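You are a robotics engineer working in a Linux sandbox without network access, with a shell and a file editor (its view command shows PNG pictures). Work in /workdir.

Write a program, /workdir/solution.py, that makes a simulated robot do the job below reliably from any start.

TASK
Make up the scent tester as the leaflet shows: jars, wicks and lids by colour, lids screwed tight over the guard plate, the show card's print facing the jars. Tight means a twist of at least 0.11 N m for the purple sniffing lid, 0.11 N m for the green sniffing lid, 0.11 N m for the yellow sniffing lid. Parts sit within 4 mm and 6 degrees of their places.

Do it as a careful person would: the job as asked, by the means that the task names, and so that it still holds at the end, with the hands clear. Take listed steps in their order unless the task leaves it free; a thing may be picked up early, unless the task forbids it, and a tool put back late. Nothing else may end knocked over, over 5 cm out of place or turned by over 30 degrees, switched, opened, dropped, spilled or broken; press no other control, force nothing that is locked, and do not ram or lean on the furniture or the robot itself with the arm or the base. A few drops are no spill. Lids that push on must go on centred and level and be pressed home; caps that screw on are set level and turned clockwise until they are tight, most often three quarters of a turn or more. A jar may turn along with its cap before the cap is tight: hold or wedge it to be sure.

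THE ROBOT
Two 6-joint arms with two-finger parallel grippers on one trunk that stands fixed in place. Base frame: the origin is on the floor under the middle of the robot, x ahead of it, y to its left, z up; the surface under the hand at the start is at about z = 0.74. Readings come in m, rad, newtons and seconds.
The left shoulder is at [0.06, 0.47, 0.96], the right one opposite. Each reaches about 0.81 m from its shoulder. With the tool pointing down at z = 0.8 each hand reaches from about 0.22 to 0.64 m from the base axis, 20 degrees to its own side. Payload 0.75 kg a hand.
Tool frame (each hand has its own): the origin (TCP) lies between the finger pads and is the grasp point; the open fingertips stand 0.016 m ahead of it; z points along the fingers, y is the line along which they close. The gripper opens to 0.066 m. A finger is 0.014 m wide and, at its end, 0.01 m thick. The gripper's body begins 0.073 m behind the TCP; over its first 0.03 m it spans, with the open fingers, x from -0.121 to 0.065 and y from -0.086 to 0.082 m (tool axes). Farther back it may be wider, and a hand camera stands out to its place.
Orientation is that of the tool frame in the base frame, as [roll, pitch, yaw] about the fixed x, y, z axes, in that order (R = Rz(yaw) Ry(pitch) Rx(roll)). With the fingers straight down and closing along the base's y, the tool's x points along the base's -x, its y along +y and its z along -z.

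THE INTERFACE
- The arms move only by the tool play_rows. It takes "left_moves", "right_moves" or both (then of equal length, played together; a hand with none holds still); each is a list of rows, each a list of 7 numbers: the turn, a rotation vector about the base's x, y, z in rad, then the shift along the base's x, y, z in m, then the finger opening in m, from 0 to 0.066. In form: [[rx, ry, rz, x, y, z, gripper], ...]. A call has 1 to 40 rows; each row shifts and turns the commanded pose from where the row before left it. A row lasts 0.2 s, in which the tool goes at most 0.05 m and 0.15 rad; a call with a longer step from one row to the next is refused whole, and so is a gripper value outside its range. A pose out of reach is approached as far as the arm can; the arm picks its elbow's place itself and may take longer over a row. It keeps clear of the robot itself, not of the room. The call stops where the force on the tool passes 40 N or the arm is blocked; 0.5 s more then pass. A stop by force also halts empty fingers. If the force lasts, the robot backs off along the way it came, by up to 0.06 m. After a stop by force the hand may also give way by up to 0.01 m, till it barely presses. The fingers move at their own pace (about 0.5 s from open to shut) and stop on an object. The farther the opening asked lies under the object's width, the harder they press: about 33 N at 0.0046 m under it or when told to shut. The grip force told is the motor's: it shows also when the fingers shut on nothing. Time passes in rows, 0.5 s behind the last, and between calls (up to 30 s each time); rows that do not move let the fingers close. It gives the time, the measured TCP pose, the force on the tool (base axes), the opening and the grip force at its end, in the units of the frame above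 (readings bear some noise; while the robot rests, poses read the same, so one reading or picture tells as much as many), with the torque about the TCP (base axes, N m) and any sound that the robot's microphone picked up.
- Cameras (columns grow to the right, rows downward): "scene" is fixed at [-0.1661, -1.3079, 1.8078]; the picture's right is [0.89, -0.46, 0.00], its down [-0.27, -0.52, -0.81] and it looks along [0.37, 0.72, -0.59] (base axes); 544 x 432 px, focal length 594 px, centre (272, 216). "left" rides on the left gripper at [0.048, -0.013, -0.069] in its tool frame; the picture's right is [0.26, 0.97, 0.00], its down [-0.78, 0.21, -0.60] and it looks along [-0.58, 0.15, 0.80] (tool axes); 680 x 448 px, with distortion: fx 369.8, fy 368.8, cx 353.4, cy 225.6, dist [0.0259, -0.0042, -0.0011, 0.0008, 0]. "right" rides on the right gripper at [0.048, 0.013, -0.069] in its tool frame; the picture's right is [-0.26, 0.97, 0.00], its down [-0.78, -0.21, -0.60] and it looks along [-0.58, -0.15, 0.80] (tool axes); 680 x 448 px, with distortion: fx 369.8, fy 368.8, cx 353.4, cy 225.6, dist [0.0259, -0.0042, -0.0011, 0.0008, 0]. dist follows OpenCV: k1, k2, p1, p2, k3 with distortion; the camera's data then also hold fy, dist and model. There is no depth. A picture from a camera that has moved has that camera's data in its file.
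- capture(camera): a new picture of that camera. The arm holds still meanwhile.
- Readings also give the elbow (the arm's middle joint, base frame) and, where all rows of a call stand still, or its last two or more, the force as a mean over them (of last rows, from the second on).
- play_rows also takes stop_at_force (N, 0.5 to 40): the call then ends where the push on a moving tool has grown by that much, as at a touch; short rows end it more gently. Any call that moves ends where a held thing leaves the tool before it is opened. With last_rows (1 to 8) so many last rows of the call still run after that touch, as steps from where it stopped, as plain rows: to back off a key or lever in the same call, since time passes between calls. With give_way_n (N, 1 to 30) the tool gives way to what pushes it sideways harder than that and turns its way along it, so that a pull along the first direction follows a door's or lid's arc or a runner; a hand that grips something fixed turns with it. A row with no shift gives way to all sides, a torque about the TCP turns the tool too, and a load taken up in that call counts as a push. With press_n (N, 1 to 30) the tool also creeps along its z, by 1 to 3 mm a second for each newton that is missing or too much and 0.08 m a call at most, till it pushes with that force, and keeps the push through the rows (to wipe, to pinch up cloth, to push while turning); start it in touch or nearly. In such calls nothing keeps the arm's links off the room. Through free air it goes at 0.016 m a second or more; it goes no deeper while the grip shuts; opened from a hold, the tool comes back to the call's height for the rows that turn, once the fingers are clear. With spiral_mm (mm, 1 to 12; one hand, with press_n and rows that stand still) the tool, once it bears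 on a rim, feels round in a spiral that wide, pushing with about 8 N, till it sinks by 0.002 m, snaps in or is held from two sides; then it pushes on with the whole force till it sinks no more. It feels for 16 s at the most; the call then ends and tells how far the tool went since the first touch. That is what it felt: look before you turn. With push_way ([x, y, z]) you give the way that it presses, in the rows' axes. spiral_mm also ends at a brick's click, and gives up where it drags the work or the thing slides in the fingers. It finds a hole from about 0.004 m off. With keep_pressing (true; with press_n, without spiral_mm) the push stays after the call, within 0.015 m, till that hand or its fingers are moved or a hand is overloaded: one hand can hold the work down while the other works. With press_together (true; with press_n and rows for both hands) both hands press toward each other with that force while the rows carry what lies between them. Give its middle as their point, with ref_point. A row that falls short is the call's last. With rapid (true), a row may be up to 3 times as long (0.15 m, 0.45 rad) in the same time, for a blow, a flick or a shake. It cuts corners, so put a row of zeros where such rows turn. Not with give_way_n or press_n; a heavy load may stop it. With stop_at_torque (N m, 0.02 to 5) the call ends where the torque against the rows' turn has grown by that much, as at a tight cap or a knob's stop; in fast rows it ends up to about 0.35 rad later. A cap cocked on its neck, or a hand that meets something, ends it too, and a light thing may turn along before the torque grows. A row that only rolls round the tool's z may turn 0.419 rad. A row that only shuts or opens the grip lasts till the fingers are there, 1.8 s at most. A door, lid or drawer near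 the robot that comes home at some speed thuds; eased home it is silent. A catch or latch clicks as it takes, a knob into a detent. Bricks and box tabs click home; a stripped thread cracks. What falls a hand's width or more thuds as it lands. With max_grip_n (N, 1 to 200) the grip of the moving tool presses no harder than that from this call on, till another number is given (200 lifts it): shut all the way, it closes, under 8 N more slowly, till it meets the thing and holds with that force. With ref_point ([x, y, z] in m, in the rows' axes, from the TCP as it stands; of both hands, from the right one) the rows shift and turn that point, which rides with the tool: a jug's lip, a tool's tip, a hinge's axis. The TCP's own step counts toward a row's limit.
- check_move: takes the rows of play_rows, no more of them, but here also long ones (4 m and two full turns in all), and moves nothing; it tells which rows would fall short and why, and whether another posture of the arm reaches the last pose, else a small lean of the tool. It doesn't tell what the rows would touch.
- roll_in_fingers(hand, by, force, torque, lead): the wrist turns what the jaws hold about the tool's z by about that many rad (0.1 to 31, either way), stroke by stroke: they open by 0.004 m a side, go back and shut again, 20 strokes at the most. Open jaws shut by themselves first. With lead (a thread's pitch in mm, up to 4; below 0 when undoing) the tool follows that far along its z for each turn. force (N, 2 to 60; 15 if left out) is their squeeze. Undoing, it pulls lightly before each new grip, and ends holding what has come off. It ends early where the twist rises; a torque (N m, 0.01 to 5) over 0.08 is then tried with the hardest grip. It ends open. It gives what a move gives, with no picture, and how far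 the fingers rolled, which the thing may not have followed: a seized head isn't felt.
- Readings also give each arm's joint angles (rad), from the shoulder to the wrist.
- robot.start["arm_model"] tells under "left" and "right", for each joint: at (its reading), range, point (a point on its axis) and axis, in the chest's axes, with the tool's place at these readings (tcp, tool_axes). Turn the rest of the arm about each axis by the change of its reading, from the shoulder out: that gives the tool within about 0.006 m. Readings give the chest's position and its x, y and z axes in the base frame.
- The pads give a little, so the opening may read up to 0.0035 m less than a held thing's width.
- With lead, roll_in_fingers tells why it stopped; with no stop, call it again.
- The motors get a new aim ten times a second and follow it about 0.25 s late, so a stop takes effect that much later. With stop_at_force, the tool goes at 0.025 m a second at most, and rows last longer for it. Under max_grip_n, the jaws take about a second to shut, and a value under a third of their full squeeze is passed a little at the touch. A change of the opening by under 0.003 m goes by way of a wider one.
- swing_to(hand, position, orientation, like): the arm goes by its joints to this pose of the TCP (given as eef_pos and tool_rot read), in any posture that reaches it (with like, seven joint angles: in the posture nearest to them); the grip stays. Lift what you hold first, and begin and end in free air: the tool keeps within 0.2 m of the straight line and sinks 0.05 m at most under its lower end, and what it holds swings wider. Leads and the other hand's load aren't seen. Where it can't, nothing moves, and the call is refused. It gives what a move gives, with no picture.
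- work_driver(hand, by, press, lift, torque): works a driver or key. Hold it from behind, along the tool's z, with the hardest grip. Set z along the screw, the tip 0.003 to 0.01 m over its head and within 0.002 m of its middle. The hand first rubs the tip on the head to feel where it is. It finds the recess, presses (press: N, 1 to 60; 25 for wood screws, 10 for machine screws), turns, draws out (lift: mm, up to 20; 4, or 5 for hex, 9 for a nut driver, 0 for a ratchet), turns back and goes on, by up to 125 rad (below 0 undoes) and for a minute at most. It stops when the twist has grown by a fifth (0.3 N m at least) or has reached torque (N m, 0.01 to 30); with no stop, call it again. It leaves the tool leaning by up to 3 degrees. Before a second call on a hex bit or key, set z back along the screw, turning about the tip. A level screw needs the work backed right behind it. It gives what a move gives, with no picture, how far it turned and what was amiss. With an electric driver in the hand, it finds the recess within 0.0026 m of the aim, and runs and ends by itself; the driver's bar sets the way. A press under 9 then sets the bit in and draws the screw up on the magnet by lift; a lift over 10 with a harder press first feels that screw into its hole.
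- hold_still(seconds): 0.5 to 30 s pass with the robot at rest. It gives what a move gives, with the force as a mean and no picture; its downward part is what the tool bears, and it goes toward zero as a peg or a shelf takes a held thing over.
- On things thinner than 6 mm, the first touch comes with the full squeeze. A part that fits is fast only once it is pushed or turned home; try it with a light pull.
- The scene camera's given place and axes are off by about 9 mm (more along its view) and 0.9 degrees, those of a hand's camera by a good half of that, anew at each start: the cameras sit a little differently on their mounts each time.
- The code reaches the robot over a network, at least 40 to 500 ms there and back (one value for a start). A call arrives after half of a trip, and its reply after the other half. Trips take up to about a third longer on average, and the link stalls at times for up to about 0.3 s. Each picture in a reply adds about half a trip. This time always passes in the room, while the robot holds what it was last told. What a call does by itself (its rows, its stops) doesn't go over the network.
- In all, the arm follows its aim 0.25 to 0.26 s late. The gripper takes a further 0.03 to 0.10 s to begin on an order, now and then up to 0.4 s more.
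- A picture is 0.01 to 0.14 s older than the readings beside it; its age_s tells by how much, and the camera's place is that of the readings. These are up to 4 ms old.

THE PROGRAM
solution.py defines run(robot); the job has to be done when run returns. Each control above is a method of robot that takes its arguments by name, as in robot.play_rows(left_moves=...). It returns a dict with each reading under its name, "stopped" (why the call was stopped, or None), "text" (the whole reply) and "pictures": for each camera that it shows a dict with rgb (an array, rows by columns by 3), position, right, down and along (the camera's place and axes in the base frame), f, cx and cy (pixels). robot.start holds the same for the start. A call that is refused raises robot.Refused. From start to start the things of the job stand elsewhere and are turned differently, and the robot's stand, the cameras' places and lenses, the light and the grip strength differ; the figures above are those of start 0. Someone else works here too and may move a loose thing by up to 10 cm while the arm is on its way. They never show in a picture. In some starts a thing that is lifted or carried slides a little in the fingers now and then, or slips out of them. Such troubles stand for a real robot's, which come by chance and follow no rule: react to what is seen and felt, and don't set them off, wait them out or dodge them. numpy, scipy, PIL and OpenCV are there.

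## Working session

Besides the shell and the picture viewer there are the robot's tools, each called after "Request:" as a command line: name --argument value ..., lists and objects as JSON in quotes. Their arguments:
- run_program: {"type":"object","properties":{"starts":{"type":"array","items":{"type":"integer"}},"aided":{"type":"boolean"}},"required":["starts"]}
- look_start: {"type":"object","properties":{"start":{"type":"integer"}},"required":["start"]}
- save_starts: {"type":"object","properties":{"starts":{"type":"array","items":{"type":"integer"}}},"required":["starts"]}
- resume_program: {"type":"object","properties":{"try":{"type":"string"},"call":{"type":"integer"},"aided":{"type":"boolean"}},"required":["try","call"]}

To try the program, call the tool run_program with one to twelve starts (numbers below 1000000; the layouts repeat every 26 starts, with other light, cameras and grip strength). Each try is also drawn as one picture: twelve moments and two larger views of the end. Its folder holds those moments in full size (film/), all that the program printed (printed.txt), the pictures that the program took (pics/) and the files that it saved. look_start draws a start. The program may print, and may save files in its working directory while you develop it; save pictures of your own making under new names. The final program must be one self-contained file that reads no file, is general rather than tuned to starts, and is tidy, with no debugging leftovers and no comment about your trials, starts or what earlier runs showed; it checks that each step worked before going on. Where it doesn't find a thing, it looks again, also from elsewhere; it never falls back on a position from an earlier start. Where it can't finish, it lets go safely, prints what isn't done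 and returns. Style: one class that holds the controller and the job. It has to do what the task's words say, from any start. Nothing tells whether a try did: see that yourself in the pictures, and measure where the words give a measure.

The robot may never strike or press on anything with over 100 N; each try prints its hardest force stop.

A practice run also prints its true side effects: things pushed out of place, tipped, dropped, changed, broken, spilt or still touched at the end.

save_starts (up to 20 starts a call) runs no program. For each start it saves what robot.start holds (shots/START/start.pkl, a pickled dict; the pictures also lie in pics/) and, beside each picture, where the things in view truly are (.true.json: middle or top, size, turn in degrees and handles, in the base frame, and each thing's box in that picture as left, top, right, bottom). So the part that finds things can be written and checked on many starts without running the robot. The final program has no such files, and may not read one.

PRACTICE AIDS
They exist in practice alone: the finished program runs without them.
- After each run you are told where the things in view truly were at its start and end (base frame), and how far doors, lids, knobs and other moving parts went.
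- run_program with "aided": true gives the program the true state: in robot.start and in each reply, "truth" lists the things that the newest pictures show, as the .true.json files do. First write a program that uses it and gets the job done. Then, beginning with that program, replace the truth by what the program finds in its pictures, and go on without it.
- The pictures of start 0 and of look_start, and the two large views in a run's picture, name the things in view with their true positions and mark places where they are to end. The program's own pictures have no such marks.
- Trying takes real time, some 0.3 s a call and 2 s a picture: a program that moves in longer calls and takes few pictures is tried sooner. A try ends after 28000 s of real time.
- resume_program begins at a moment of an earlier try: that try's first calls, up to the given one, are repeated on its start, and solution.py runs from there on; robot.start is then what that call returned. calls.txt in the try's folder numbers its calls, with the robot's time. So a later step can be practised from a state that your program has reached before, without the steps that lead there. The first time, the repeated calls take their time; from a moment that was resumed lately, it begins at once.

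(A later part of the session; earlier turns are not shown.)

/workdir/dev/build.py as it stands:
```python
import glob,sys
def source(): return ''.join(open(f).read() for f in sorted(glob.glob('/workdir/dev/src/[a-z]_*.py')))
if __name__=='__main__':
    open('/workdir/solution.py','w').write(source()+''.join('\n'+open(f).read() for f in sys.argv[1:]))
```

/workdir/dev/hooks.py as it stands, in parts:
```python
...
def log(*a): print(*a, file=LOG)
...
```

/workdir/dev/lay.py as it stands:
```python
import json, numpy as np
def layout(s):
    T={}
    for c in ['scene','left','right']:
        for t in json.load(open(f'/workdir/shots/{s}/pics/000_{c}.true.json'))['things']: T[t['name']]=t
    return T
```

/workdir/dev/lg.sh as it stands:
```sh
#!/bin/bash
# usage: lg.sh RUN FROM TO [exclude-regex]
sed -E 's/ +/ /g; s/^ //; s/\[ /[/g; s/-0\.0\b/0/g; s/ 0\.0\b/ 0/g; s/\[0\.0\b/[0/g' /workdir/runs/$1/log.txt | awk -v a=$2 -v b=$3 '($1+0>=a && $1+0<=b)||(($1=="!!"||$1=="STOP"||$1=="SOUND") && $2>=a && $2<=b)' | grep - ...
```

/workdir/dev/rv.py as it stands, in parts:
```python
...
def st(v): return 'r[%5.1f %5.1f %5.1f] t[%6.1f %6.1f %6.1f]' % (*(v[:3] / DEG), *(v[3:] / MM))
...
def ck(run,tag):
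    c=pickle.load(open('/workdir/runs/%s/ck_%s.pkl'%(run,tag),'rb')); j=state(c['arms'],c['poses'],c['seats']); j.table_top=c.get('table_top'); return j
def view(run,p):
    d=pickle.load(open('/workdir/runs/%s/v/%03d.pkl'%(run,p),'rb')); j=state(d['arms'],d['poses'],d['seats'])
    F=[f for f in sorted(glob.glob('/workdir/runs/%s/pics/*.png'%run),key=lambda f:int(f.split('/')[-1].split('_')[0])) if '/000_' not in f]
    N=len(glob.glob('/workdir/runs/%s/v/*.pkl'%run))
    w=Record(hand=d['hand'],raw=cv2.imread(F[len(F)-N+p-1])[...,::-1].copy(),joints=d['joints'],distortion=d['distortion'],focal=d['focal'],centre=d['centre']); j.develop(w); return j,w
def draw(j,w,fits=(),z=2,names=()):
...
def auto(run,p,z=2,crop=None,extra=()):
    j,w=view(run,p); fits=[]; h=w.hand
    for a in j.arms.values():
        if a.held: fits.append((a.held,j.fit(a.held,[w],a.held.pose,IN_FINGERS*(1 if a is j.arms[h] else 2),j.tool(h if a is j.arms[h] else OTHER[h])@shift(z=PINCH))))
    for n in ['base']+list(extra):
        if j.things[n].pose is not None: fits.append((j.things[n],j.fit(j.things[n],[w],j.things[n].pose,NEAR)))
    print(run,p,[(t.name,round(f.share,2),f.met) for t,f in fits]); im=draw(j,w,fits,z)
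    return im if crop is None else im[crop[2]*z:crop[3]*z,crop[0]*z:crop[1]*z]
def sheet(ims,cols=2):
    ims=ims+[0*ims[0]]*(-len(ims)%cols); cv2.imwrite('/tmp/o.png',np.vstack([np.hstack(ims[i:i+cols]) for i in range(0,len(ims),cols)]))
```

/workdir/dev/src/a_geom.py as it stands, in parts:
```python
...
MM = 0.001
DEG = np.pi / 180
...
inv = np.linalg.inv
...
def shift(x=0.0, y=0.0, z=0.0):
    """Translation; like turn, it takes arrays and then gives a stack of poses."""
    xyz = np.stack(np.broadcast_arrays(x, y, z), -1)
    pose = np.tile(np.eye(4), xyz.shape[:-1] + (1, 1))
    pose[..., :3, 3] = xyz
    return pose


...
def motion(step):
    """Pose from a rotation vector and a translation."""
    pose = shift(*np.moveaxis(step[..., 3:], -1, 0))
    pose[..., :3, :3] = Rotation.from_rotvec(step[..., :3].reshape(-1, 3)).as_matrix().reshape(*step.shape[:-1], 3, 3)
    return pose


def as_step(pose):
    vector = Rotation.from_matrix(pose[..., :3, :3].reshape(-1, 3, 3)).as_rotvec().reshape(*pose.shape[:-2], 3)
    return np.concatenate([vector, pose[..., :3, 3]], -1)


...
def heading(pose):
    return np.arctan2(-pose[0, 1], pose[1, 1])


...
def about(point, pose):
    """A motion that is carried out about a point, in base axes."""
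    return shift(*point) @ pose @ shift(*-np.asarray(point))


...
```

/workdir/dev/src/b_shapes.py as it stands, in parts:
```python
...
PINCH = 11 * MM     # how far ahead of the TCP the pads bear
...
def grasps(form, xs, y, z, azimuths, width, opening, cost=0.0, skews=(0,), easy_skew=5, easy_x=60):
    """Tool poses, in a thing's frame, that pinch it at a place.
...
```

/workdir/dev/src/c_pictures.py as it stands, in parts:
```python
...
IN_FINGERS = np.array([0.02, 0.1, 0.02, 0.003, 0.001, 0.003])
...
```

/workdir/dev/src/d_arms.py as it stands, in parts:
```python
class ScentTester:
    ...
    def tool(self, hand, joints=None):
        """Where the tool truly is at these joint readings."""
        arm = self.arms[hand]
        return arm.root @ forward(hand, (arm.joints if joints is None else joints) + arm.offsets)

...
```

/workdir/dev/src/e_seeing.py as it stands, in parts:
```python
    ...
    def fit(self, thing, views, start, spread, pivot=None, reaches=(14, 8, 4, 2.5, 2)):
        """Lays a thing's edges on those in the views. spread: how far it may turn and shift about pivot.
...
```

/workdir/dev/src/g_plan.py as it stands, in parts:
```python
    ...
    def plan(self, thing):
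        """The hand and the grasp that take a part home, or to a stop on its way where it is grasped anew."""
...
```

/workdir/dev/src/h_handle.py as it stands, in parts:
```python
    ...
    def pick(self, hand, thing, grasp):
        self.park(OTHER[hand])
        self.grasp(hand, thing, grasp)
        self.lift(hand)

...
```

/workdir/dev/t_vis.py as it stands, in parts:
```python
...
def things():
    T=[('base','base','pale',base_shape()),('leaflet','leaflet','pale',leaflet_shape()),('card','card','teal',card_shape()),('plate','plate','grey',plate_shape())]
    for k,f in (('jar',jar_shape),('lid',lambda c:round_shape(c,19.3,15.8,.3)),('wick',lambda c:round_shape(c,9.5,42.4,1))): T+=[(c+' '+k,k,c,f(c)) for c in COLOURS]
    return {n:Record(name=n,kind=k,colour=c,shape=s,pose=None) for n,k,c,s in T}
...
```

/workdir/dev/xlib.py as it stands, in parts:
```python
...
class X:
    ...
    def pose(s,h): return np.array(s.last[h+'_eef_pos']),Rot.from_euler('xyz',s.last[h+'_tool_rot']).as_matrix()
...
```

View /tmp/o.png

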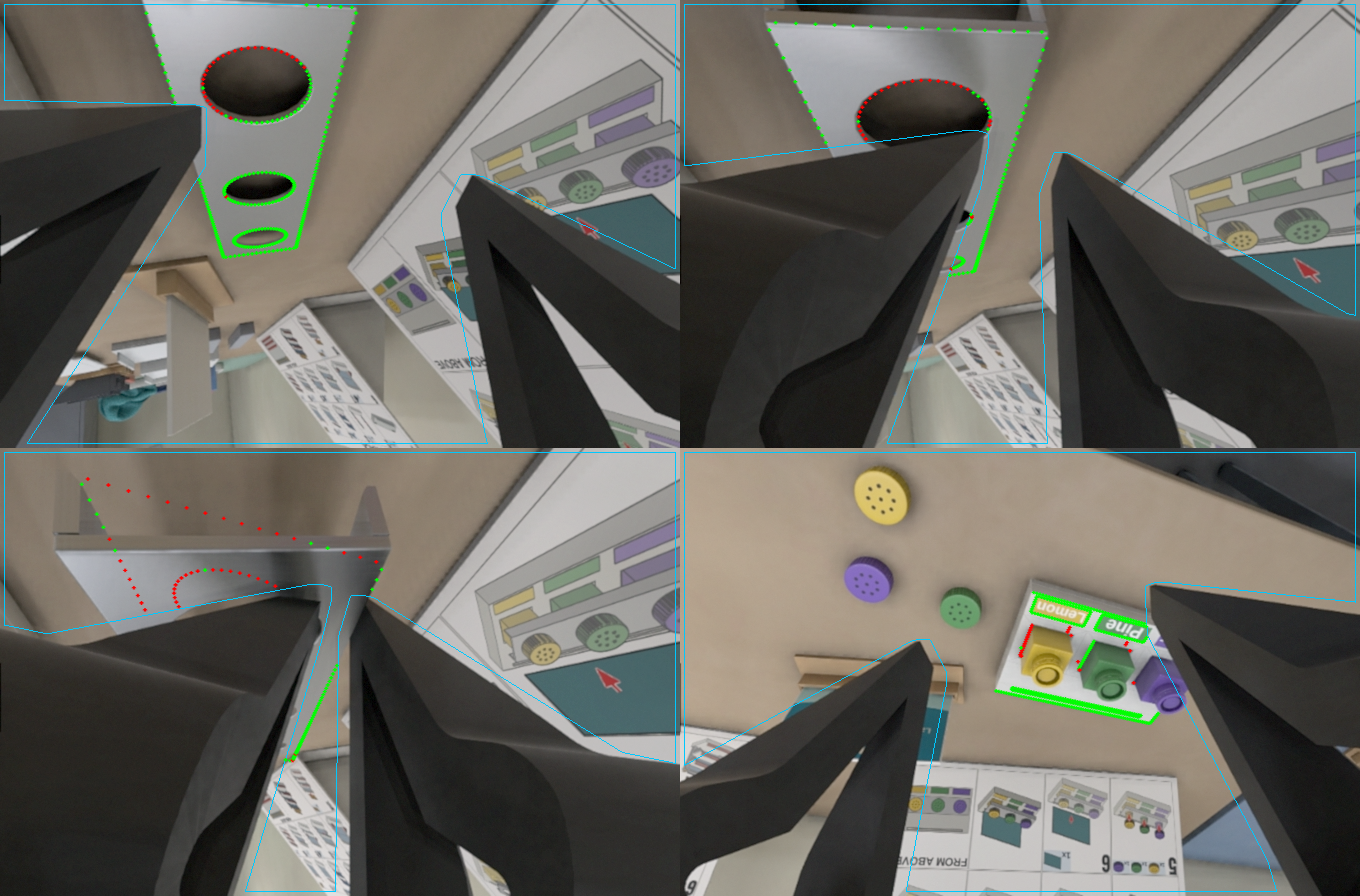

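```bash
cd /workdir/runs; for f in $(grep -l "plate.*sq False" 0[12]*/log.txt); do echo "== $f"; grep -A14 "plate.*sq False" $f | grep -E "plan|measure_held|fingers" | cut -c1-160; done; cd /workdir/dev; cat > t12b.py <<'E'
from rv import *
R='025_start12'
j=ck(R,'0206'); t=j.things['plate']; p=j.plan(t); g=p.grasp
print(p.hand, st(as_step(t.grasps.pick[g]@inv(t.grasps.held[g]))), (t.grasps.held[g]@shift(z=PINCH))[:3,3]/MM, st(as_step(t.grasps.held[g])))
print(p.stop[:3,3],heading(p.stop)/DEG)
j,w=view(R,68); t=j.things['plate']; tool=j.tool('left'); pv=tool@shift(z=PINCH)
f=j.fit(t,[w],tool@inv(t.grasps.pick[g]),IN_FINGERS*2,pv); print(f.share,f.met,st(as_step(inv(pv)@f.pose@t.grasps.pick[g]@shift(z=PINCH))))
print(st(as_step(f.pose)))
sheet([draw(j,w,[(t,f)],2)],1)
E
python3 t12b.py
```

```text
== 010_start0/log.txt
 296 p71   693.2 plan ======== plate left cost inf final True tilt 41 w 8 sq False
    self.pick(plan.hand, thing, plan.grasp)
== 019_start0/log.txt
 271 p71   560.5 plan ======== plate right cost 5.9 table tilt 7 w 8 sq False
 282 p73   580.6 fingers 0.0 -> 7.7 33.2N
 285 p74   586.5 measure_held plate share 0.84 met 74 n2 r[ -0.5  -0.3  -0.2] t[   2.0   -0.4    6.2]
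 289 p74   594.0 fingers 16.6 -> 16.5 0.0N
== 019_start17/log.txt
 225 p65   393.3 plan ======== plate left cost 9.4 table tilt -22 w 8 sq False
 234 p67   408.5 fingers 0.0 -> 7.3 32.8N
 238 p68   421.0 measure_held plate share 0.88 met 44 n1 r[ -0.6  -2.4   0.6] t[  -0.6   -0.6    2.0]
 242 p68   426.4 fingers 16.2 -> 16.3 0.0N
== 019_start2/log.txt
 199 p62   362.5 plan ======== plate left cost 7.5 table tilt 23 w 8 sq False
 206 p64   373.2 fingers 0.0 -> 7.6 32.9N
 209 p65   382.1 measure_held plate share 0.86 met 110 n1 r[ -1.7  -0.4   1.7] t[   0.8    0.8    2.5]
 213 p65   388.1 fingers 16.6 -> 16.6 0.0N
== 019_start4/log.txt
 236 p67   420.2 plan ======== plate left cost 7.4 table tilt 23 w 8 sq False
 245 p69   434.7 fingers 0.0 -> 7.5 33.1N
 248 p70   442.6 measure_held plate share 0.81 met 96 n1 r[  0.6   0.6  -0.2] t[  -0.1    0.8    0.0]
 252 p70   448.7 fingers 16.5 -> 16.5 0.1N
== 020_start2/log.txt
 185 p62   347.0 plan ======== plate left cost 7.5 table tilt 23 w 8 sq False
 196 p64   363.7 fingers 0.0 -> 7.4 32.7N
 198 p65   365.4 measure_held plate share 0.80 met 98 n2 r[ -1.6  -0.1   1.5] t[   1.5    0.9    0.9]
 198 p65   365.4 plan ======== plate left cost 3.2 table held
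 200 p66   374.1 measure_held plate share 0.82 met 102 n1 r[ -0.3  -0.1   0.1] t[  -0.2    0.1    0.8]
== 020_start4/log.txt
 204 p62   378.6 plan ======== plate left cost 7.4 table tilt 23 w 8 sq False
 210 p64   389.1 fingers 0.0 -> 7.6 32.9N
 212 p65   390.9 measure_held plate share 0.80 met 98 n1 r[  0.9  -0.1   0.0] t[  -0.3    1.0    1.1]
 212 p65   390.9 plan ======== plate left cost 3.7 table held
 214 p66   398.9 measure_held plate share 0.84 met 103 n1 r[ -0.2   0.0   0.1] t[  -0.1    0.1    0.3]
== 021_start0/log.txt
 240 p70   524.3 plan ======== plate right cost 5.9 table tilt 7 w 8 sq False
 249 p72   542.6 fingers 0.0 -> 7.9 32.9N
 251 p73   544.6 measure_held plate share 0.94 met 79 n1 r[  0.5  -0.2  -0.1] t[   1.2   -0.6    1.7]
 251 p73   544.6 plan ======== plate right cost 3.4 table held
 253 p74   552.1 measure_held plate share 0.86 met 71 n1 r[  0.6   0.1  -0.3] t[  -0.1    0.2    0.2]
== 021_start21/log.txt
 208 p61   362.0 plan ======== plate right cost 7.5 table tilt 7 w 8 sq False
 215 p63   376.3 fingers 0.0 -> 7.4 33.0N
 217 p64   377.9 measure_held plate share 0.85 met 116 n1 r[  1.7  -0.4  -0.4] t[  -0.3   -0.9    1.4]
 217 p64   377.9 plan ======== plate right cost 3.7 table held
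== 021_start22/log.txt
 193 p60   353.0 plan ======== plate right cost 7.7 table tilt 7 w 8 sq False
 202 p62   366.8 fingers 0.0 -> 7.8 33.4N
 204 p63   368.4 measure_held plate share 0.80 met 51 n2 r[  0.6   1.2   0.3] t[  -0.1   -1.8    5.1]
 204 p63   368.4 plan ======== plate right cost 3.7 table held
 206 p64   375.3 measure_held plate share 0.89 met 56 n1 r[  0.7   0.0   0.1] t[  -0.1    0.0    0.5]
== 021_start4/log.txt
 189 p61   363.4 plan ======== plate left cost 7.4 table tilt 23 w 8 sq False
 193 p62   371.7 fingers 66.0 -> 65.6 0.0N
 195 p62   375.2 fingers 66.0 -> 65.6 0.0N
 195 p62   375.2 plan ======== plate left cost 7.7 table tilt 23 w 8 sq False
 201 p64   384.3 fingers 0.0 -> 7.3 32.8N
 203 p65   386.0 measure_held plate share 0.17 met 18 n31 r[ -2.2   0.3   0.7] t[  -0.3    1.4   -1.1]
 203 p65   386.0 plan ======== plate left cost 3.8 table held
 205 p66   395.7 measure_held plate share 0.22 met 25 n31 r[ -0.2   0.0  -0.1] t[   0.4   -0.3    0.1]
== 021_start5/log.txt
 244 p72   451.9 plan ======== plate right cost 9.6 table tilt 15 w 8 sq False
 255 p74   472.0 fingers 0.0 -> 7.8 24.5N
 257 p75   473.6 measure_held plate share 0.78 met 72 n6 r[ -1.1  -0.8  -0.2] t[   0.4   -0.8    4.3]
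 257 p75   473.6 plan ======== plate right cost 5.7 table held
== 021_start8/log.txt
 233 p70   453.4 plan ======== plate right cost 16.7 table tilt -22 w 8 sq False
 239 p72   466.4 fingers 0.0 -> 7.7 23.5N
 241 p73   468.2 measure_held plate share 0.86 met 44 n1 r[ -0.1   0.2   0.4] t[  -0.4    0.1    0.8]
 241 p73   468.2 plan ======== plate right cost 9.0 table held
 243 p74   475.7 measure_held plate share 0.88 met 45 n1 r[ -0.0  -0.1   0.0] t[   0.1   -0.0   -0.1]
== 024_start21/log.txt
 196 p60   336.6 plan ======== plate right cost 7.6 table tilt 7 w 8 sq False
 207 p62   355.4 fingers 0.0 -> 7.6 32.6N
 209 p63   357.0 measure_held plate share 0.86 met 118 n1 r[ -0.5  -0.0  -0.1] t[   0.2   -1.0    2.1]
 209 p63   357.0 plan ======== plate right cost 3.6 table held
 233 p71   397.5 plan ======== plate right cost 7.4 table tilt 30 w 8 sq False
 243 p73   420.7 fingers 0.0 -> 7.6 33.1N
 245 p74   422.3 measure_held plate share 0.86 met 85 n2 r[ -1.8   0.1   0.6] t[   1.3   -1.2    3.3]
 245 p74   422.3 plan ======== plate right cost 3.7 table held
 247 p75   428.9 measure_held plate share 0.29 met 35 n31 r[  0.6   0.3  -0.3] t[   0.5    0.2    0.3]
== 024_start22/log.txt
 223 p66   396.8 plan ======== plate right cost 7.6 table tilt 7 w 8 sq False
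 234 p68   413.0 fingers 0.0 -> 7.7 32.6N
 236 p69   414.6 measure_held plate share 0.83 met 45 n6 r[  0.8  -0.4  -0.6] t[   1.7   -0.3    1.8]
 236 p69   414.6 plan ======== plate right cost 3.8 table held
 238 p70   421.6 measure_held plate share 0.85 met 47 n1 r[  0.6   0.3   0.3] t[  -0.3   -0.2    0.7]
== 024_start4/log.txt
 199 p62   378.2 plan ======== plate left cost 7.4 table tilt 23 w 8 sq False
 207 p64   392.3 fingers 0.0 -> 7.5 32.8N
 209 p65   394.0 measure_held plate share 0.81 met 98 n1 r[  1.8  -0.2  -0.4] t[   0.1    1.1    2.0]
 209 p65   394.0 plan ======== plate left cost 3.7 table held
 211 p66   402.3 measure_held plate share 0.84 met 103 n1 r[  0.0   0.2   0.1] t[   0.1   -0.1   -0.1]
== 024_start5/log.txt
 265 p79   486.2 plan ======== plate right cost 9.7 table tilt 15 w 8 sq False
 277 p81   507.9 fingers 0.0 -> 9.4 25.0N
 279 p82   509.6 measure_held plate share 0.78 met 77 n7 r[ -2.8   0.0  -0.5] t[   2.8   -1.4    8.1]
 279 p82   509.6 plan ======== plate right cost 5.6 table held
== 025_start10/log.txt
 192 p61   367.2 plan ======== plate right cost 8.4 table tilt 15 w 8 sq False
 203 p63   389.1 fingers 0.0 -> 7.3 33.2N
 205 p64   390.7 measure_held plate share 0.82 met 126 n1 r[  0.9  -0.4  -0.9] t[   0.2   -0.6    0.7]
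 205 p64   390.7 plan ======== plate right cost 4.8 table held
== 025_start12/log.txt
 206 p65   445.5 plan ======== plate left cost 8.7 table tilt 30 w 8 sq False
 216 p67   463.2 fingers 0.0 -> 7.6 29.0N
 218 p68   465.0 measure_held plate share 0.80 met 64 n28 r[ -0.4   3.4  -0.9] t[  -8.5   -2.2   -2.2]
!! 218 p68 plan no way was found to take the plate to its place [plate 0.57/105][plate 0.56/109]
== 025_start13/log.txt
 225 p74   481.8 plan ======== plate right cost 7.9 table tilt 15 w 8 sq False
 234 p76   500.9 fingers 0.0 -> 7.5 33.2N
 236 p77   502.7 measure_held plate share 0.82 met 73 n1 r[  2.3  -0.3  -0.7] t[   0.4   -1.2    1.9]
 236 p77   502.7 plan ======== plate right cost 3.9 table held
== 025_start14/log.txt
 234 p70   482.3 plan ======== plate right cost 6.8 table tilt 7 w 8 sq False
 241 p72   499.2 fingers 0.0 -> 7.5 26.0N
 243 p73   501.0 measure_held plate share 0.83 met 116 n1 r[  1.0  -0.1   0.0] t[  -0.1   -0.8    0.9]
 243 p73   501.0 plan ======== plate right cost 3.2 table held
== 025_start16/log.txt
 241 p70   522.4 plan ======== plate right cost 7.2 table tilt 7 w 8 sq False
 249 p72   543.0 fingers 0.0 -> 7.7 27.8N
 251 p73   544.9 measure_held plate share 0.82 met 118 n1 r[  2.8  -0.2  -1.5] t[  -0.5   -0.7    0.9]
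 251 p73   544.9 plan ======== plate right cost 3.9 table held
== 025_start18/log.txt
 223 p65   442.5 plan ======== plate right cost 7.1 table tilt 15 w 8 sq False
 233 p67   462.9 fingers 0.0 -> 7.7 32.8N
 235 p68   464.5 measure_held plate share 0.65 met 32 n30 r[  0.6   9.8  -0.4] t[   2.5    0.3   -0.5]
 235 p68   464.5 plan ======== plate right cost 3.8 table held
== 025_start19/log.txt
 193 p61   368.2 plan ======== plate right cost 6.5 table tilt 23 w 8 sq False
 201 p63   385.1 fingers 0.0 -> 7.6 25.5N
 203 p64   386.7 measure_held plate share 0.81 met 55 n1 r[ -0.3   0.9   0.6] t[  -0.6   -1.2    0.5]
 203 p64   386.7 plan ======== plate right cost 3.5 table held
== 025_start3/log.txt
 205 p59   467.3 plan ======== plate right cost 6.7 table tilt 15 w 8 sq False
 216 p61   493.8 fingers 0.0 -> 7.6 33.3N
 218 p62   495.8 measure_held plate share 0.39 met 29 n31 r[  1.9  -0.3  -0.6] t[  -0.1   -0.9   -0.3]
 218 p62   495.8 plan ======== plate right cost 3.2 table held
== 025_start6/log.txt
 260 p77   550.7 plan ======== plate left cost 7.2 table tilt 15 w 8 sq False
 268 p79   568.6 fingers 0.0 -> 7.5 24.3N
 270 p80   570.5 measure_held plate share 0.80 met 48 n18 r[ -0.4  -0.7   1.2] t[   1.9    0.1   -1.3]
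 270 p80   570.5 plan ======== plate left cost 3.3 table held
== 025_start7/log.txt
 198 p62   396.6 plan ======== plate left cost 6.8 table tilt 7 w 8 sq False
 208 p64   413.2 fingers 0.0 -> 7.5 33.2N
 210 p65   414.9 measure_held plate share 0.87 met 109 n1 r[ -2.5   0.5   0.1] t[   1.5    0.4    0.2]
 210 p65   414.9 plan ======== plate left cost 3.1 table held
 212 p66   420.9 measure_held plate share 0.82 met 102 n1 r[ -0.4   0.1   0.0] t[  -0.1   -0.1    0.1]
== 025_start9/log.txt
 214 p65   483.9 plan ======== plate left cost 8.9 table tilt 23 w 8 sq False
 221 p67   503.3 fingers 0.0 -> 7.9 28.6N
 223 p68   505.2 measure_held plate share 0.81 met 79 n1 r[ -1.8  -0.4   0.7] t[  -0.5    0.6    1.9]
 223 p68   505.2 plan ======== plate left cost 4.4 table held
left r[-20.0   0.0   0.0] t[   0.0   -5.5   -6.2] [ 66.00 -20.20  12.38] r[-173.9   0.0  46.6] t[  71.5  -20.2   21.9]
[  0.35  -0.02   0.74] 91.1002894258009
0.9358974358974359 73 r[ -0.2  -1.3   0.3] t[  -0.4   -0.1    2.5]
r[ -0.9   0.3 100.3] t[ 618.5   -6.4  776.5]
```

View /tmp/o.png

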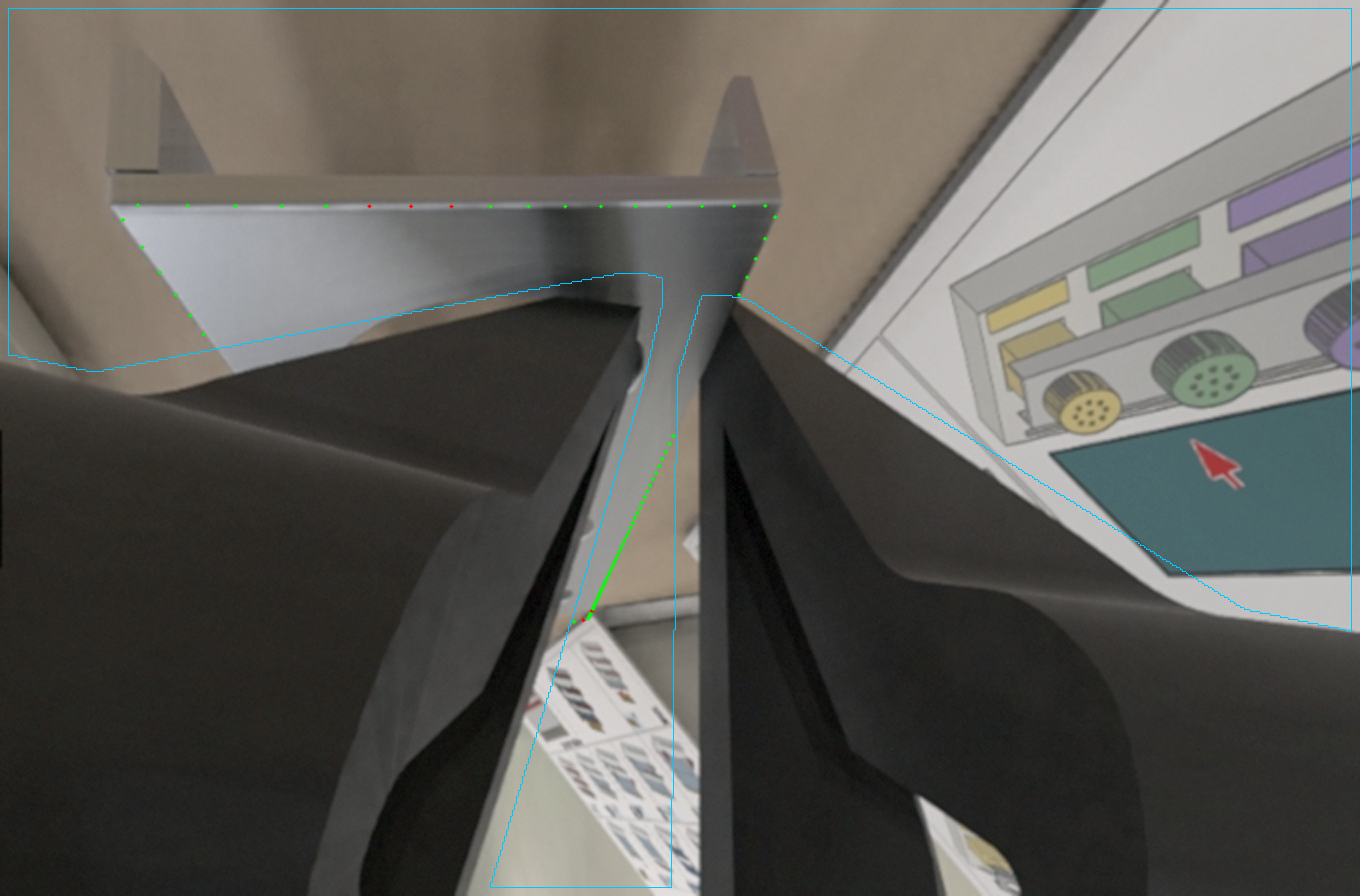

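```bash
cd /workdir/dev; cat > t12c.py <<'E'
from rv import *
import re,os
for f in sorted(glob.glob('/workdir/runs/02[45]_*/log.txt')):
    L=open(f).read().split('\n'); R=f.split('/')[-2]
    for i,l in enumerate(L):
        if 'plan ======== plate' in l and 'sq False' in l:
            m=next((x for x in L[i:i+16] if 'measure_held' in x),None)
            if not m: continue
            p=int(re.search(r'p(\d+)',m).group(1))
            j,w=view(R,p); t=j.things['plate']; h=w.hand; tool=j.tool(h); pv=tool@shift(z=PINCH)
            loc=(inv(t.pose)@pv)[:3,3]/MM
            roll=np.arctan2(t.pose[2,1],t.pose[2,2])
            c=pv[:3,3]; ax=t.pose[:3,0]
            out=[]
            for s in (0,.5,1):
                P=about(c,motion(np.r_[-s*roll*ax,0,0,0]))@t.pose
                ft=j.fit(t,[w],P,IN_FINGERS,pv); out.append('%.2f/%3d %5.1f'%(ft.share,ft.met,np.arctan2(ft.pose[2,1],ft.pose[2,2])/DEG*np.sign(loc[1])))
            print(R,p,loc.round(0),'az %d'%np.sign((inv(t.pose)@tool)[0,0]*loc[0]),'roll*side %.0f'%(roll/DEG*np.sign(loc[1])),out)
E
python3 t12c.py
```

```text
024_start21 63 [-66.00  20.00  11.00] az 1 roll*side -19 ['0.86/118 -18.8', '0.54/ 75 -13.3', '0.36/ 52  -3.0']
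024_start21 74 [  0.00  20.00  12.00] az -1 roll*side -20 ['0.33/ 34 -19.3', '0.57/ 58 -11.2', '0.40/ 42  -0.1']
024_start22 69 [  0.00  20.00  12.00] az 0 roll*side -25 ['0.73/ 43 -25.5', '0.40/ 25 -13.3', '0.35/ 23  -0.2']
024_start4 65 [ 66.00  20.00  11.00] az 1 roll*side -10 ['0.81/ 98  -8.2', '0.86/105  -6.6', '0.64/ 79  -1.6']
024_start5 82 [-66.00  20.00  12.00] az 1 roll*side -25 ['0.26/ 22 -25.6', '0.66/ 64 -15.3', '0.37/ 35  -2.0']
025_start10 64 [-66.00  20.00  11.00] az 1 roll*side -15 ['0.82/126 -15.7', '0.66/103 -10.5', '0.55/ 87  -0.8']
025_start12 68 [ 66.00 -20.00  12.00] az 1 roll*side 20 ['0.57/ 60  20.6', '0.65/ 60  10.1', '0.95/ 74   0.3']
025_start13 77 [-66.00  20.00  12.00] az 1 roll*side -20 ['0.82/ 73 -22.0', '0.39/ 34 -10.9', '0.25/ 23  -0.5']
025_start14 73 [-66.00  20.00  11.00] az 1 roll*side -14 ['0.83/116 -15.3', '0.56/ 79 -11.8', '0.35/ 51  -1.4']
025_start16 73 [-66.00  20.00  11.00] az 1 roll*side -14 ['0.82/118 -17.4', '0.41/ 62 -10.0', '0.36/ 54  -1.9']
025_start18 68 [-66.00  20.00  11.00] az 1 roll*side -9 ['0.55/ 26 -10.7', '0.41/ 20  -5.4', '0.43/ 20  -1.0']
025_start19 64 [  0.00  20.00  12.00] az 0 roll*side -19 ['0.81/ 55 -18.8', '0.39/ 29  -9.8', '0.32/ 25  -0.3']
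025_start3 62 [-66.00  20.00  11.00] az 1 roll*side -15 ['0.79/ 64 -16.5', '0.44/ 36  -8.5', '0.36/ 26  -0.7']
025_start6 80 [ 66.00  20.00  12.00] az 1 roll*side -20 ['0.60/ 37 -20.9', '0.41/ 24 -11.0', '0.33/ 19  -1.2']
025_start7 65 [ 66.00  20.00  11.00] az 1 roll*side -20 ['0.87/109 -22.1', '0.35/ 45 -12.1', '0.35/ 46  -2.4']
025_start9 68 [ 66.00  20.00  12.00] az 1 roll*side -20 ['0.81/ 79 -21.8', '0.49/ 47 -11.0', '0.26/ 26  -0.6']
```

```bash
cd /workdir/runs; grep -E "^!!.*slipped" */log.txt | cut -c1-150; ls -d 0* | wc -l; ls -d 0* | tr '\n' ' '; cd /workdir/dev; ./lg.sh 025_start11 75 110 'XXX'; ./lg.sh 025_start6 50 130 'settle|slide|travel|sink'
```

```text
019_start17/log.txt:!! 113 play the yellow jar has slipped from the fingers
024_start4/log.txt:!! 524 play the card has slipped from the fingers
025_start11/log.txt:!! 89 p33 play the green jar has slipped from the fingers [green jar 0.93/112]
025_start6/log.txt:!! 120 p40 play the yellow jar has slipped from the fingers [yellow jar 0.99/98]
67
003_start3 004_start0 005_start1 005_start2 005_start4 006_start5 006_start6 006_start7 007_start7 008_start7 008_start8 009_start0 009_start12 009_start14 009_start17 009_start20 009_start23 009_start3 009_start9 010_start0 010_start1 010_start15 011_start15 012_start15 013_start15 014_start15 015_start15 016_start15 017_start1 017_start15 018_start0 018_start1 018_start2 019_start0 019_start17 019_start2 019_start25 019_start4 019_start5 020_start0 020_start2 020_start4 020_start5 021_start0 021_start21 021_start22 021_start4 021_start5 021_start8 022_start4 023_start4 024_start21 024_start22 024_start4 024_start5 025_start10 025_start11 025_start12 025_start13 025_start14 025_start16 025_start18 025_start19 025_start3 025_start6 025_start7 025_start9 76 p29 fingers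 66.0 -> 66.3 0.1N
77 p30 sight base share 0.93 met 370 n1 r[0 -0.1 -0.1] t[0.1 -0.6 -0.7]
77 p30 advance CK purple jar done True cpu 75
77 p30 plan ======== green jar left cost 2.1 direct tilt 23 w 40 sq True
78 p30 travel left r[0.1 0.6 0.3] t[-1.2 -0.2 -1.3] q[0.64 0.47 1.77 0.49 0.83 -1.59]
79 p31 sight green jar share 0.99 met 103 n1 r[-0.1 0.2 -0.2] t[-0.6 -0.4 -0.2]
80 p31 slide r[0.2 0.4 0] t[-1.4 0.3 -0.8] Fz 4
83 p31 settle r[0.1 0.3 0.1] t[-1.0 0.5 -2.3]
84 p32 sight green jar share 0.97 met 114 n1 r[0 -0.1 0] t[0.3 0.3 0.1]
85 p32 slide r[0.2 -0.2 0] t[-0.5 -0.3 0.3] Fz 3
85 p32 settle r[0.2 -0.2 0] t[-0.5 -0.4 -0.7]
86 p32 fingers 0 -> 39.2 22.7N
87 p32 slide r[-0.4 -0.4 -0.1] t[1.8 -0.6 2.3] Fz -6
88 p33 measure_held green jar share 0.93 met 104 n1 r[-0.1 0.1 -0.2] t[-0.2 -0.2 0.6]
88 p33 advance CK green jar done False cpu 77
88 p33 plan ======== green jar left cost 1.1 direct held
!! 89 play the green jar has slipped from the fingers [green jar 0.93/112]
91 p33 fingers 44.0 -> 43.2 0.1N
93 p33 fingers 66.0 -> 65.5 0.0N
93 p33 recover ok
94 p33 travel left r[0.2 0 -0.4] t[-1.3 0.8 0.5] q[1.04 0.32 1.32 -0.06 1.41 0.44]
96 p34 travel left r[0.3 -0.1 0] t[0.2 -0.1 -0.4] q[0.72 0.14 1.49 0.05 1.58 0.61]
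98 p35 travel left r[-0.1 0 -0.1] t[1.0 0.1 0.5] q[0.67 0.48 1.10 0.01 1.42 -0.15]
100 p36 travel left r[0 0 -0.1] t[-0.1 0.8 -0.1] q[0.75 0.72 0.67 -0.16 1.70 1.22]
102 p37 travel left r[0 0.1 0.1] t[-1.0 0.7 0.3] q[0.26 -0.54 2.21 -0.01 1.47 0.25]
103 p37 travel right r[0 -0.2 0.3] t[-0.6 1.2 0.5] q[0.90 0.10 1.64 -0.03 1.31 0.29]
105 p38 travel right r[-0.2 0.3 -0.1] t[-0.8 -0.7 -2.3] q[0.53 -0.00 1.70 0.03 1.54 0.40]
107 p39 travel right r[0.3 -0.1 -0.1] t[0.6 0.8 2.2] q[0.51 0.34 1.34 0.03 1.33 -0.33]
109 p40 travel right r[0 -0.1 -0.2] t[0.6 0.3 2.0] q[0.61 0.45 1.17 -0.14 1.47 1.09]
110 p41 locate_at_home green jar False share 0.26 met 90 n11
110 p41 locate green jar False 
54 p24 locate card True [576.71 -360.72 745.67] -94 up 1.0
54 p24 locate purple jar True [626.98 212.22 740.12] 63 up 1.0
54 p24 locate green jar True [405.05 65.84 739.87] 87 up 1.0
54 p24 locate yellow jar True [434.22 140.20 739.74] 8 up 1.0
54 p24 locate purple lid True [434.55 -316.02 740.05] 3 up 1.0
54 p24 locate green lid True [585.81 -224.05 739.84] 11 up 1.0
54 p24 locate yellow lid True [391.50 -221.77 740.10] 40 up 1.0
54 p24 locate purple wick True [491.45 190.35 740.28] 6 up 1.0
54 p24 locate green wick True [541.87 238.74 740.25] -32 up 1.0
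54 p24 locate yellow wick True [543.59 157.41 739.95] 18 up 1.0
54 p24 locate plate True [603.29 -9.42 738.95] 91 up 1.0
54 p24 advance CK purple jar done False cpu 72
54 p24 plan ======== purple jar left cost 2.1 direct tilt 23 w 40 sq True
57 p25 locate purple jar True [657.59 166.81 740.01] 62 up 1.0
!! 57 sight the purple jar isn't where it was [purple jar 0.02/114][purple jar 0.98/115]
59 p25 fingers 66.0 -> 66.1 0.0N
61 p25 fingers 66.0 -> 66.1 0.3N
61 p25 recover ok
61 p25 plan ======== purple jar left cost 2.6 direct tilt 30 w 40 sq True
63 p26 sight purple jar share 0.97 met 105 n1 r[-0.1 -0.2 -0.1] t[0.2 0.1 -0.1]
67 p27 sight purple jar share 0.98 met 118 n1 r[0.1 -0.1 0.3] t[0.1 0 0.2]
71 p27 fingers 0 -> 39.0 23.9N
73 p28 measure_held purple jar share 0.83 met 91 n1 r[-0.2 0.3 0.2] t[-0.1 0.3 0.6]
73 p28 advance CK purple jar done False cpu 74
73 p28 plan ======== purple jar left cost 1.1 direct held
75 p29 sight base share 0.93 met 124 n1 r[0.1 0.3 0] t[0.3 -0.5 0.8]
75 p29 measure_held purple jar share 0.92 met 101 n2 r[-0.1 0 -0.1] t[0.1 0 0]
77 p30 sight base share 0.93 met 133 n1 r[0 0.1 0.1] t[-0.2 0.6 0]
77 p30 measure_held purple jar share 0.93 met 102 n2 r[-0.1 0 0.1] t[0 0 0]
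80 p30 lower purple jar True 0.3
82 p30 fingers 55.0 -> 55.1 0.0N
84 p30 fingers 66.0 -> 66.2 0.1N
85 p31 sight base share 0.96 met 399 n1 r[0 0 -0.1] t[0.1 0 -0.4]
85 p31 advance CK purple jar done True cpu 76
85 p31 plan ======== green jar right cost 2.1 direct tilt 23 w 40 sq True
88 p32 sight green jar share 0.97 met 129 n1 r[0.1 0 0.7] t[0.2 0.8 -0.2]
90 p33 sight green jar share 0.98 met 130 n1 r[0.1 0 -0.1] t[0.1 0.3 0.1]
94 p33 fingers 0 -> 39.0 23.5N
96 p34 measure_held green jar share 0.97 met 106 n1 r[0.1 -0.2 -0.1] t[-0.3 -0.5 0.1]
96 p34 advance CK green jar done False cpu 77
96 p34 plan ======== green jar right cost 1.1 direct held
98 p35 sight base share 0.97 met 155 n1 r[0 -0.3 0.1] t[0.3 0.9 0.3]
98 p35 measure_held green jar share 0.94 met 102 n2 r[0 0 -0.1] t[0.1 0 0]
100 p36 sight base share 0.94 met 140 n1 r[0 0.1 0] t[0 -0.2 0]
100 p36 measure_held green jar share 0.96 met 104 n2 r[0.2 0 0.2] t[-0.1 0 0]
104 p36 lower green jar True 0.2
106 p36 fingers 55.0 -> 55.2 0.0N
108 p36 fingers 66.0 -> 66.0 0.0N
109 p37 sight base share 1.00 met 218 n1 r[0.2 0.1 0] t[0 -1.0 0.1]
109 p37 advance CK green jar done True cpu 79
109 p37 plan ======== yellow jar left cost 3.9 table tilt 0 w 40 sq True
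112 p38 sight yellow jar share 0.97 met 126 n1 r[-0.2 -0.1 -0.4] t[-0.2 -0.6 0.1]
115 p39 sight yellow jar share 0.96 met 123 n1 r[0 0 0] t[0.1 -0.4 0]
117 p39 fingers 0 -> 38.9 23.6N
119 p40 measure_held yellow jar share 0.99 met 97 n1 r[0 -0.4 0.3] t[0.2 0.1 -0.1]
119 p40 advance CK yellow jar done False cpu 82
119 p40 plan ======== yellow jar left cost 3.7 table held
!! 120 play the yellow jar has slipped from the fingers [yellow jar 0.99/98]
122 p40 fingers 44.2 -> 44.0 0.0N
124 p40 fingers 66.0 -> 65.8 0.1N
124 p40 recover ok
```

```bash
cd /workdir/dev; cat > t11.py <<'E'
from rv import *
R='025_start11'
sheet([auto(R,p,1) for p in (34,35,36,38,39,40)])
E
python3 t11.py; sed -n 86,93p /workdir/runs/025_start11/calls.txt | cut -c1-300
```

```text
025_start11 34 [('base', np.float64(0.8), 437)]
025_start11 35 [('base', np.float64(0.9), 123)]
025_start11 36 [('base', np.float64(0.78), 231)]
025_start11 38 [('base', np.float64(0.86), 422)]
025_start11 39 [('base', np.float64(0.84), 140)]
025_start11 40 [('base', np.float64(0.75), 227)]
86 229.2 s play_rows
87 231.0 s play_rows
88 231.2 s capture
89 236.1 s play_rows
90 237.3 s play_rows
91 238.6 s play_rows
92 240.9 s play_rows
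93 242.3 s play_rows
```

View /tmp/o.png

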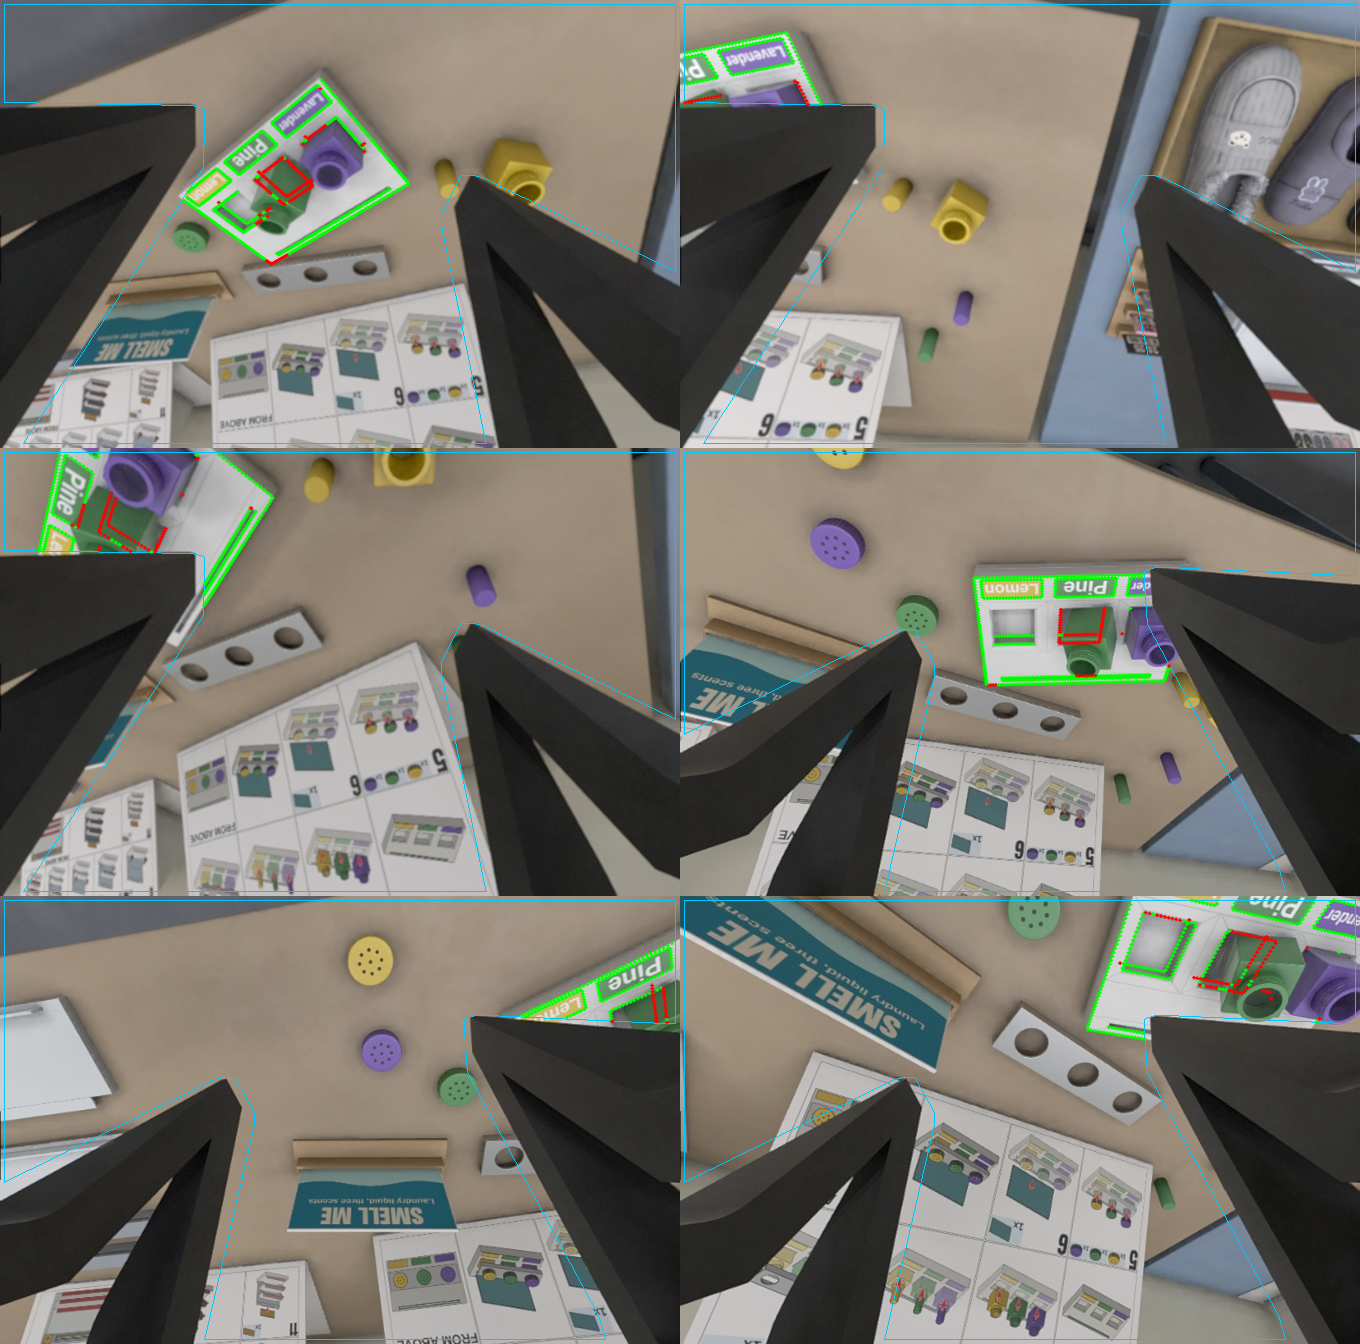

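```bash
cd /workdir/dev; cat t_plan.py; cat ed.py; tail -5 /workdir/runs/019_start17/printed.txt; grep -A25 "slipped" /workdir/runs/019_start17/log.txt | cut -c1-140 | grep -v travel; grep -A40 "slipped" /workdir/runs/025_start6/log.txt | cut -c1-140 | grep locate
```

```text
import build,time,sys,pickle
from lay import layout
exec(build.source())
np.set_printoptions(linewidth=200,formatter={'float':lambda v:'%6.2f'%v})
TN={'base':'tester base','card':'teal show card','plate':'guard plate',**{c+' jar':c+' scent jar' for c in COLOURS},**{c+' wick':c+' scent wick' for c in COLOURS},**{c+' lid':c+' sniffing lid' for c in COLOURS}}
def tpose(t): return shift(*t['centre'][:2],TABLE+(.006 if 'card' in t['name'] else 0))@turn('z',t['yaw']*DEG)
def scene(s):
    j=ScentTester(Record(start=pickle.load(open('/workdir/shots/0/start.pkl','rb')))); T=layout(s)
    for n,t in TN.items(): j.things[n].pose=tpose(T[t])
    j.things['holder'].pose=j.things['card'].pose@shift(z=-.006)
    P=np.vstack([apply(t.pose,t.shape.corners) for t in j.others(None)]); pl=apply(j.things['plate'].pose,j.things['plate'].shape.corners); B=j.things['base'].pose
    mid=P[abs(P[:,1]-(B[1,3]-.06))<.21]
    j.things['leaflet'].pose=shift(max(.68,mid[:,0].max()+.015),B[1,3]-.06,TABLE)@turn('z',-np.pi/2)
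    j.things['left neighbour'].pose=shift(.55,P[:,1].max()+.05,TABLE); j.things['right neighbour'].pose=shift(.55,P[:,1].min()-.05,TABLE)@np.diag([1,-1,1,1.])
    for h in HANDS: j.arms[h].joints=j.joints_for(h,shift(0.25, 0.42 * SIDE[h], 1.02) @ pointing_down(0, 0))
    x0={5:.42,8:.37}.get(s,.32); j.table_top=np.stack(grid((x0,.75),(P[:,1].min()-.03,P[:,1].max()+.03)),-1); j.unsurveyed=False
    return j
def tilt(T): return round(np.arcsin(-T[2,0])/DEG)
if __name__=='__main__':
  for s in (range(26) if len(sys.argv)<2 else map(int,sys.argv[1:])):
    j=scene(s); out=[]; t0=time.time()
    for th in j.parts:
        n=th.name; txt=n[0]+n.split()[-1][0]+':'
        for k in range(3):
            try: p=j.plan(th)
            except RuntimeError: txt+='FAIL'; break
            txt+='%s%d%s%s'%(p.hand[0].upper(),tilt(th.grasps.held[p.grasp]),'n' if th.grasps.width[p.grasp]<.035 and th.kind!='wick' and th.kind!='card' else '','' if th.grasps.square[p.grasp] else 's')
            if p.taker is not None: txt+='~%d(%.0f)'%(tilt(th.grasps.held[p.taker]),p.cost); break
            if p.stop is None: txt+='(%.0f)'%p.cost; break
            txt+='>'; th.pose=p.stop
        th.pose=j.base.pose@th.home
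        if th.kind=='lid':
            try: h,S=j.plan_stroke(th); txt+='@%s%d/%d'%(h[0].upper(),tilt(S[0]),len(S))
            except RuntimeError: txt+='@FAIL'
        out.append(txt)
    print(s,' '.join(out[:7] if 0 else out),'%.0fs'%(time.time()-t0),flush=True)
def sub(f, old, new, n=1):
    f=f if '/' in f else '/workdir/dev/src/'+f
    s=open(f).read(); assert s.count(old)>=1, (f, old); open(f,'w').write(s.replace(old,new,n))
def between(f, a, b, new):
    f=f if '/' in f else '/workdir/dev/src/'+f
    s=open(f).read(); i=s.index(a); j=s.index(b,i) if b else len(s); open(f,'w').write(s[:i]+new+s[j:])
Hitch: the yellow jar has slipped from the fingers.
The scent tester is made up.
673 calls 133 pics cpu 70
!! 113 play the yellow jar has slipped from the fingers
 115 p37   231.1 fingers 44.0 -> 44.0 0.1N
 117 p37   234.6 fingers 66.0 -> 65.7 0.1N
 117 p37   234.6 recover ok
 134 p45   259.3 locate yellow jar True [354.87  87.57 739.91] 60 up 1.0
 134 p45   259.3 advance CK yellow jar done False cpu 40
 134 p45   259.3 plan ======== yellow jar right cost 2.1 direct tilt 23 w 40 sq True
 136 p46   266.4 sight yellow jar share 0.97 met 100 n1 r[  0.1  -0.0  -0.4] t[   0.9    0.8   -0.5]
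 137 p46   268.4 slide r[  0.3  -0.1   0.2] t[   0.8    1.6    1.9] Fz 2
 138 p46   269.6 settle r[ -0.0   0.2   0.2] t[  -0.5    0.3   -0.2]
 139 p47   269.6 sight yellow jar share 0.94 met 112 n1 r[ -0.1  -0.1  -0.1] t[   0.1   -0.3    0.1]
 140 p47   271.3 slide r[  0.3  -0.2   0.0] t[   0.1   -0.1    1.0] Fz 3
 140 p47   271.3 settle r[  0.3  -0.2   0.0] t[   0.2    0.1   -0.0]
 141 p47   272.5 fingers 0.0 -> 38.7 33.2N
 142 p47   274.1 slide r[  0.5  -0.2   0.2] t[   0.9    1.5    1.3] Fz -6
 142 p47   274.1 advance CK yellow jar done False cpu 41
 141 p48   339.6 locate_at_home yellow jar False share 0.07 met 16 n10
 141 p48   339.6 locate yellow jar True [352.29  49.52 739.82] 60 up 1.0
```

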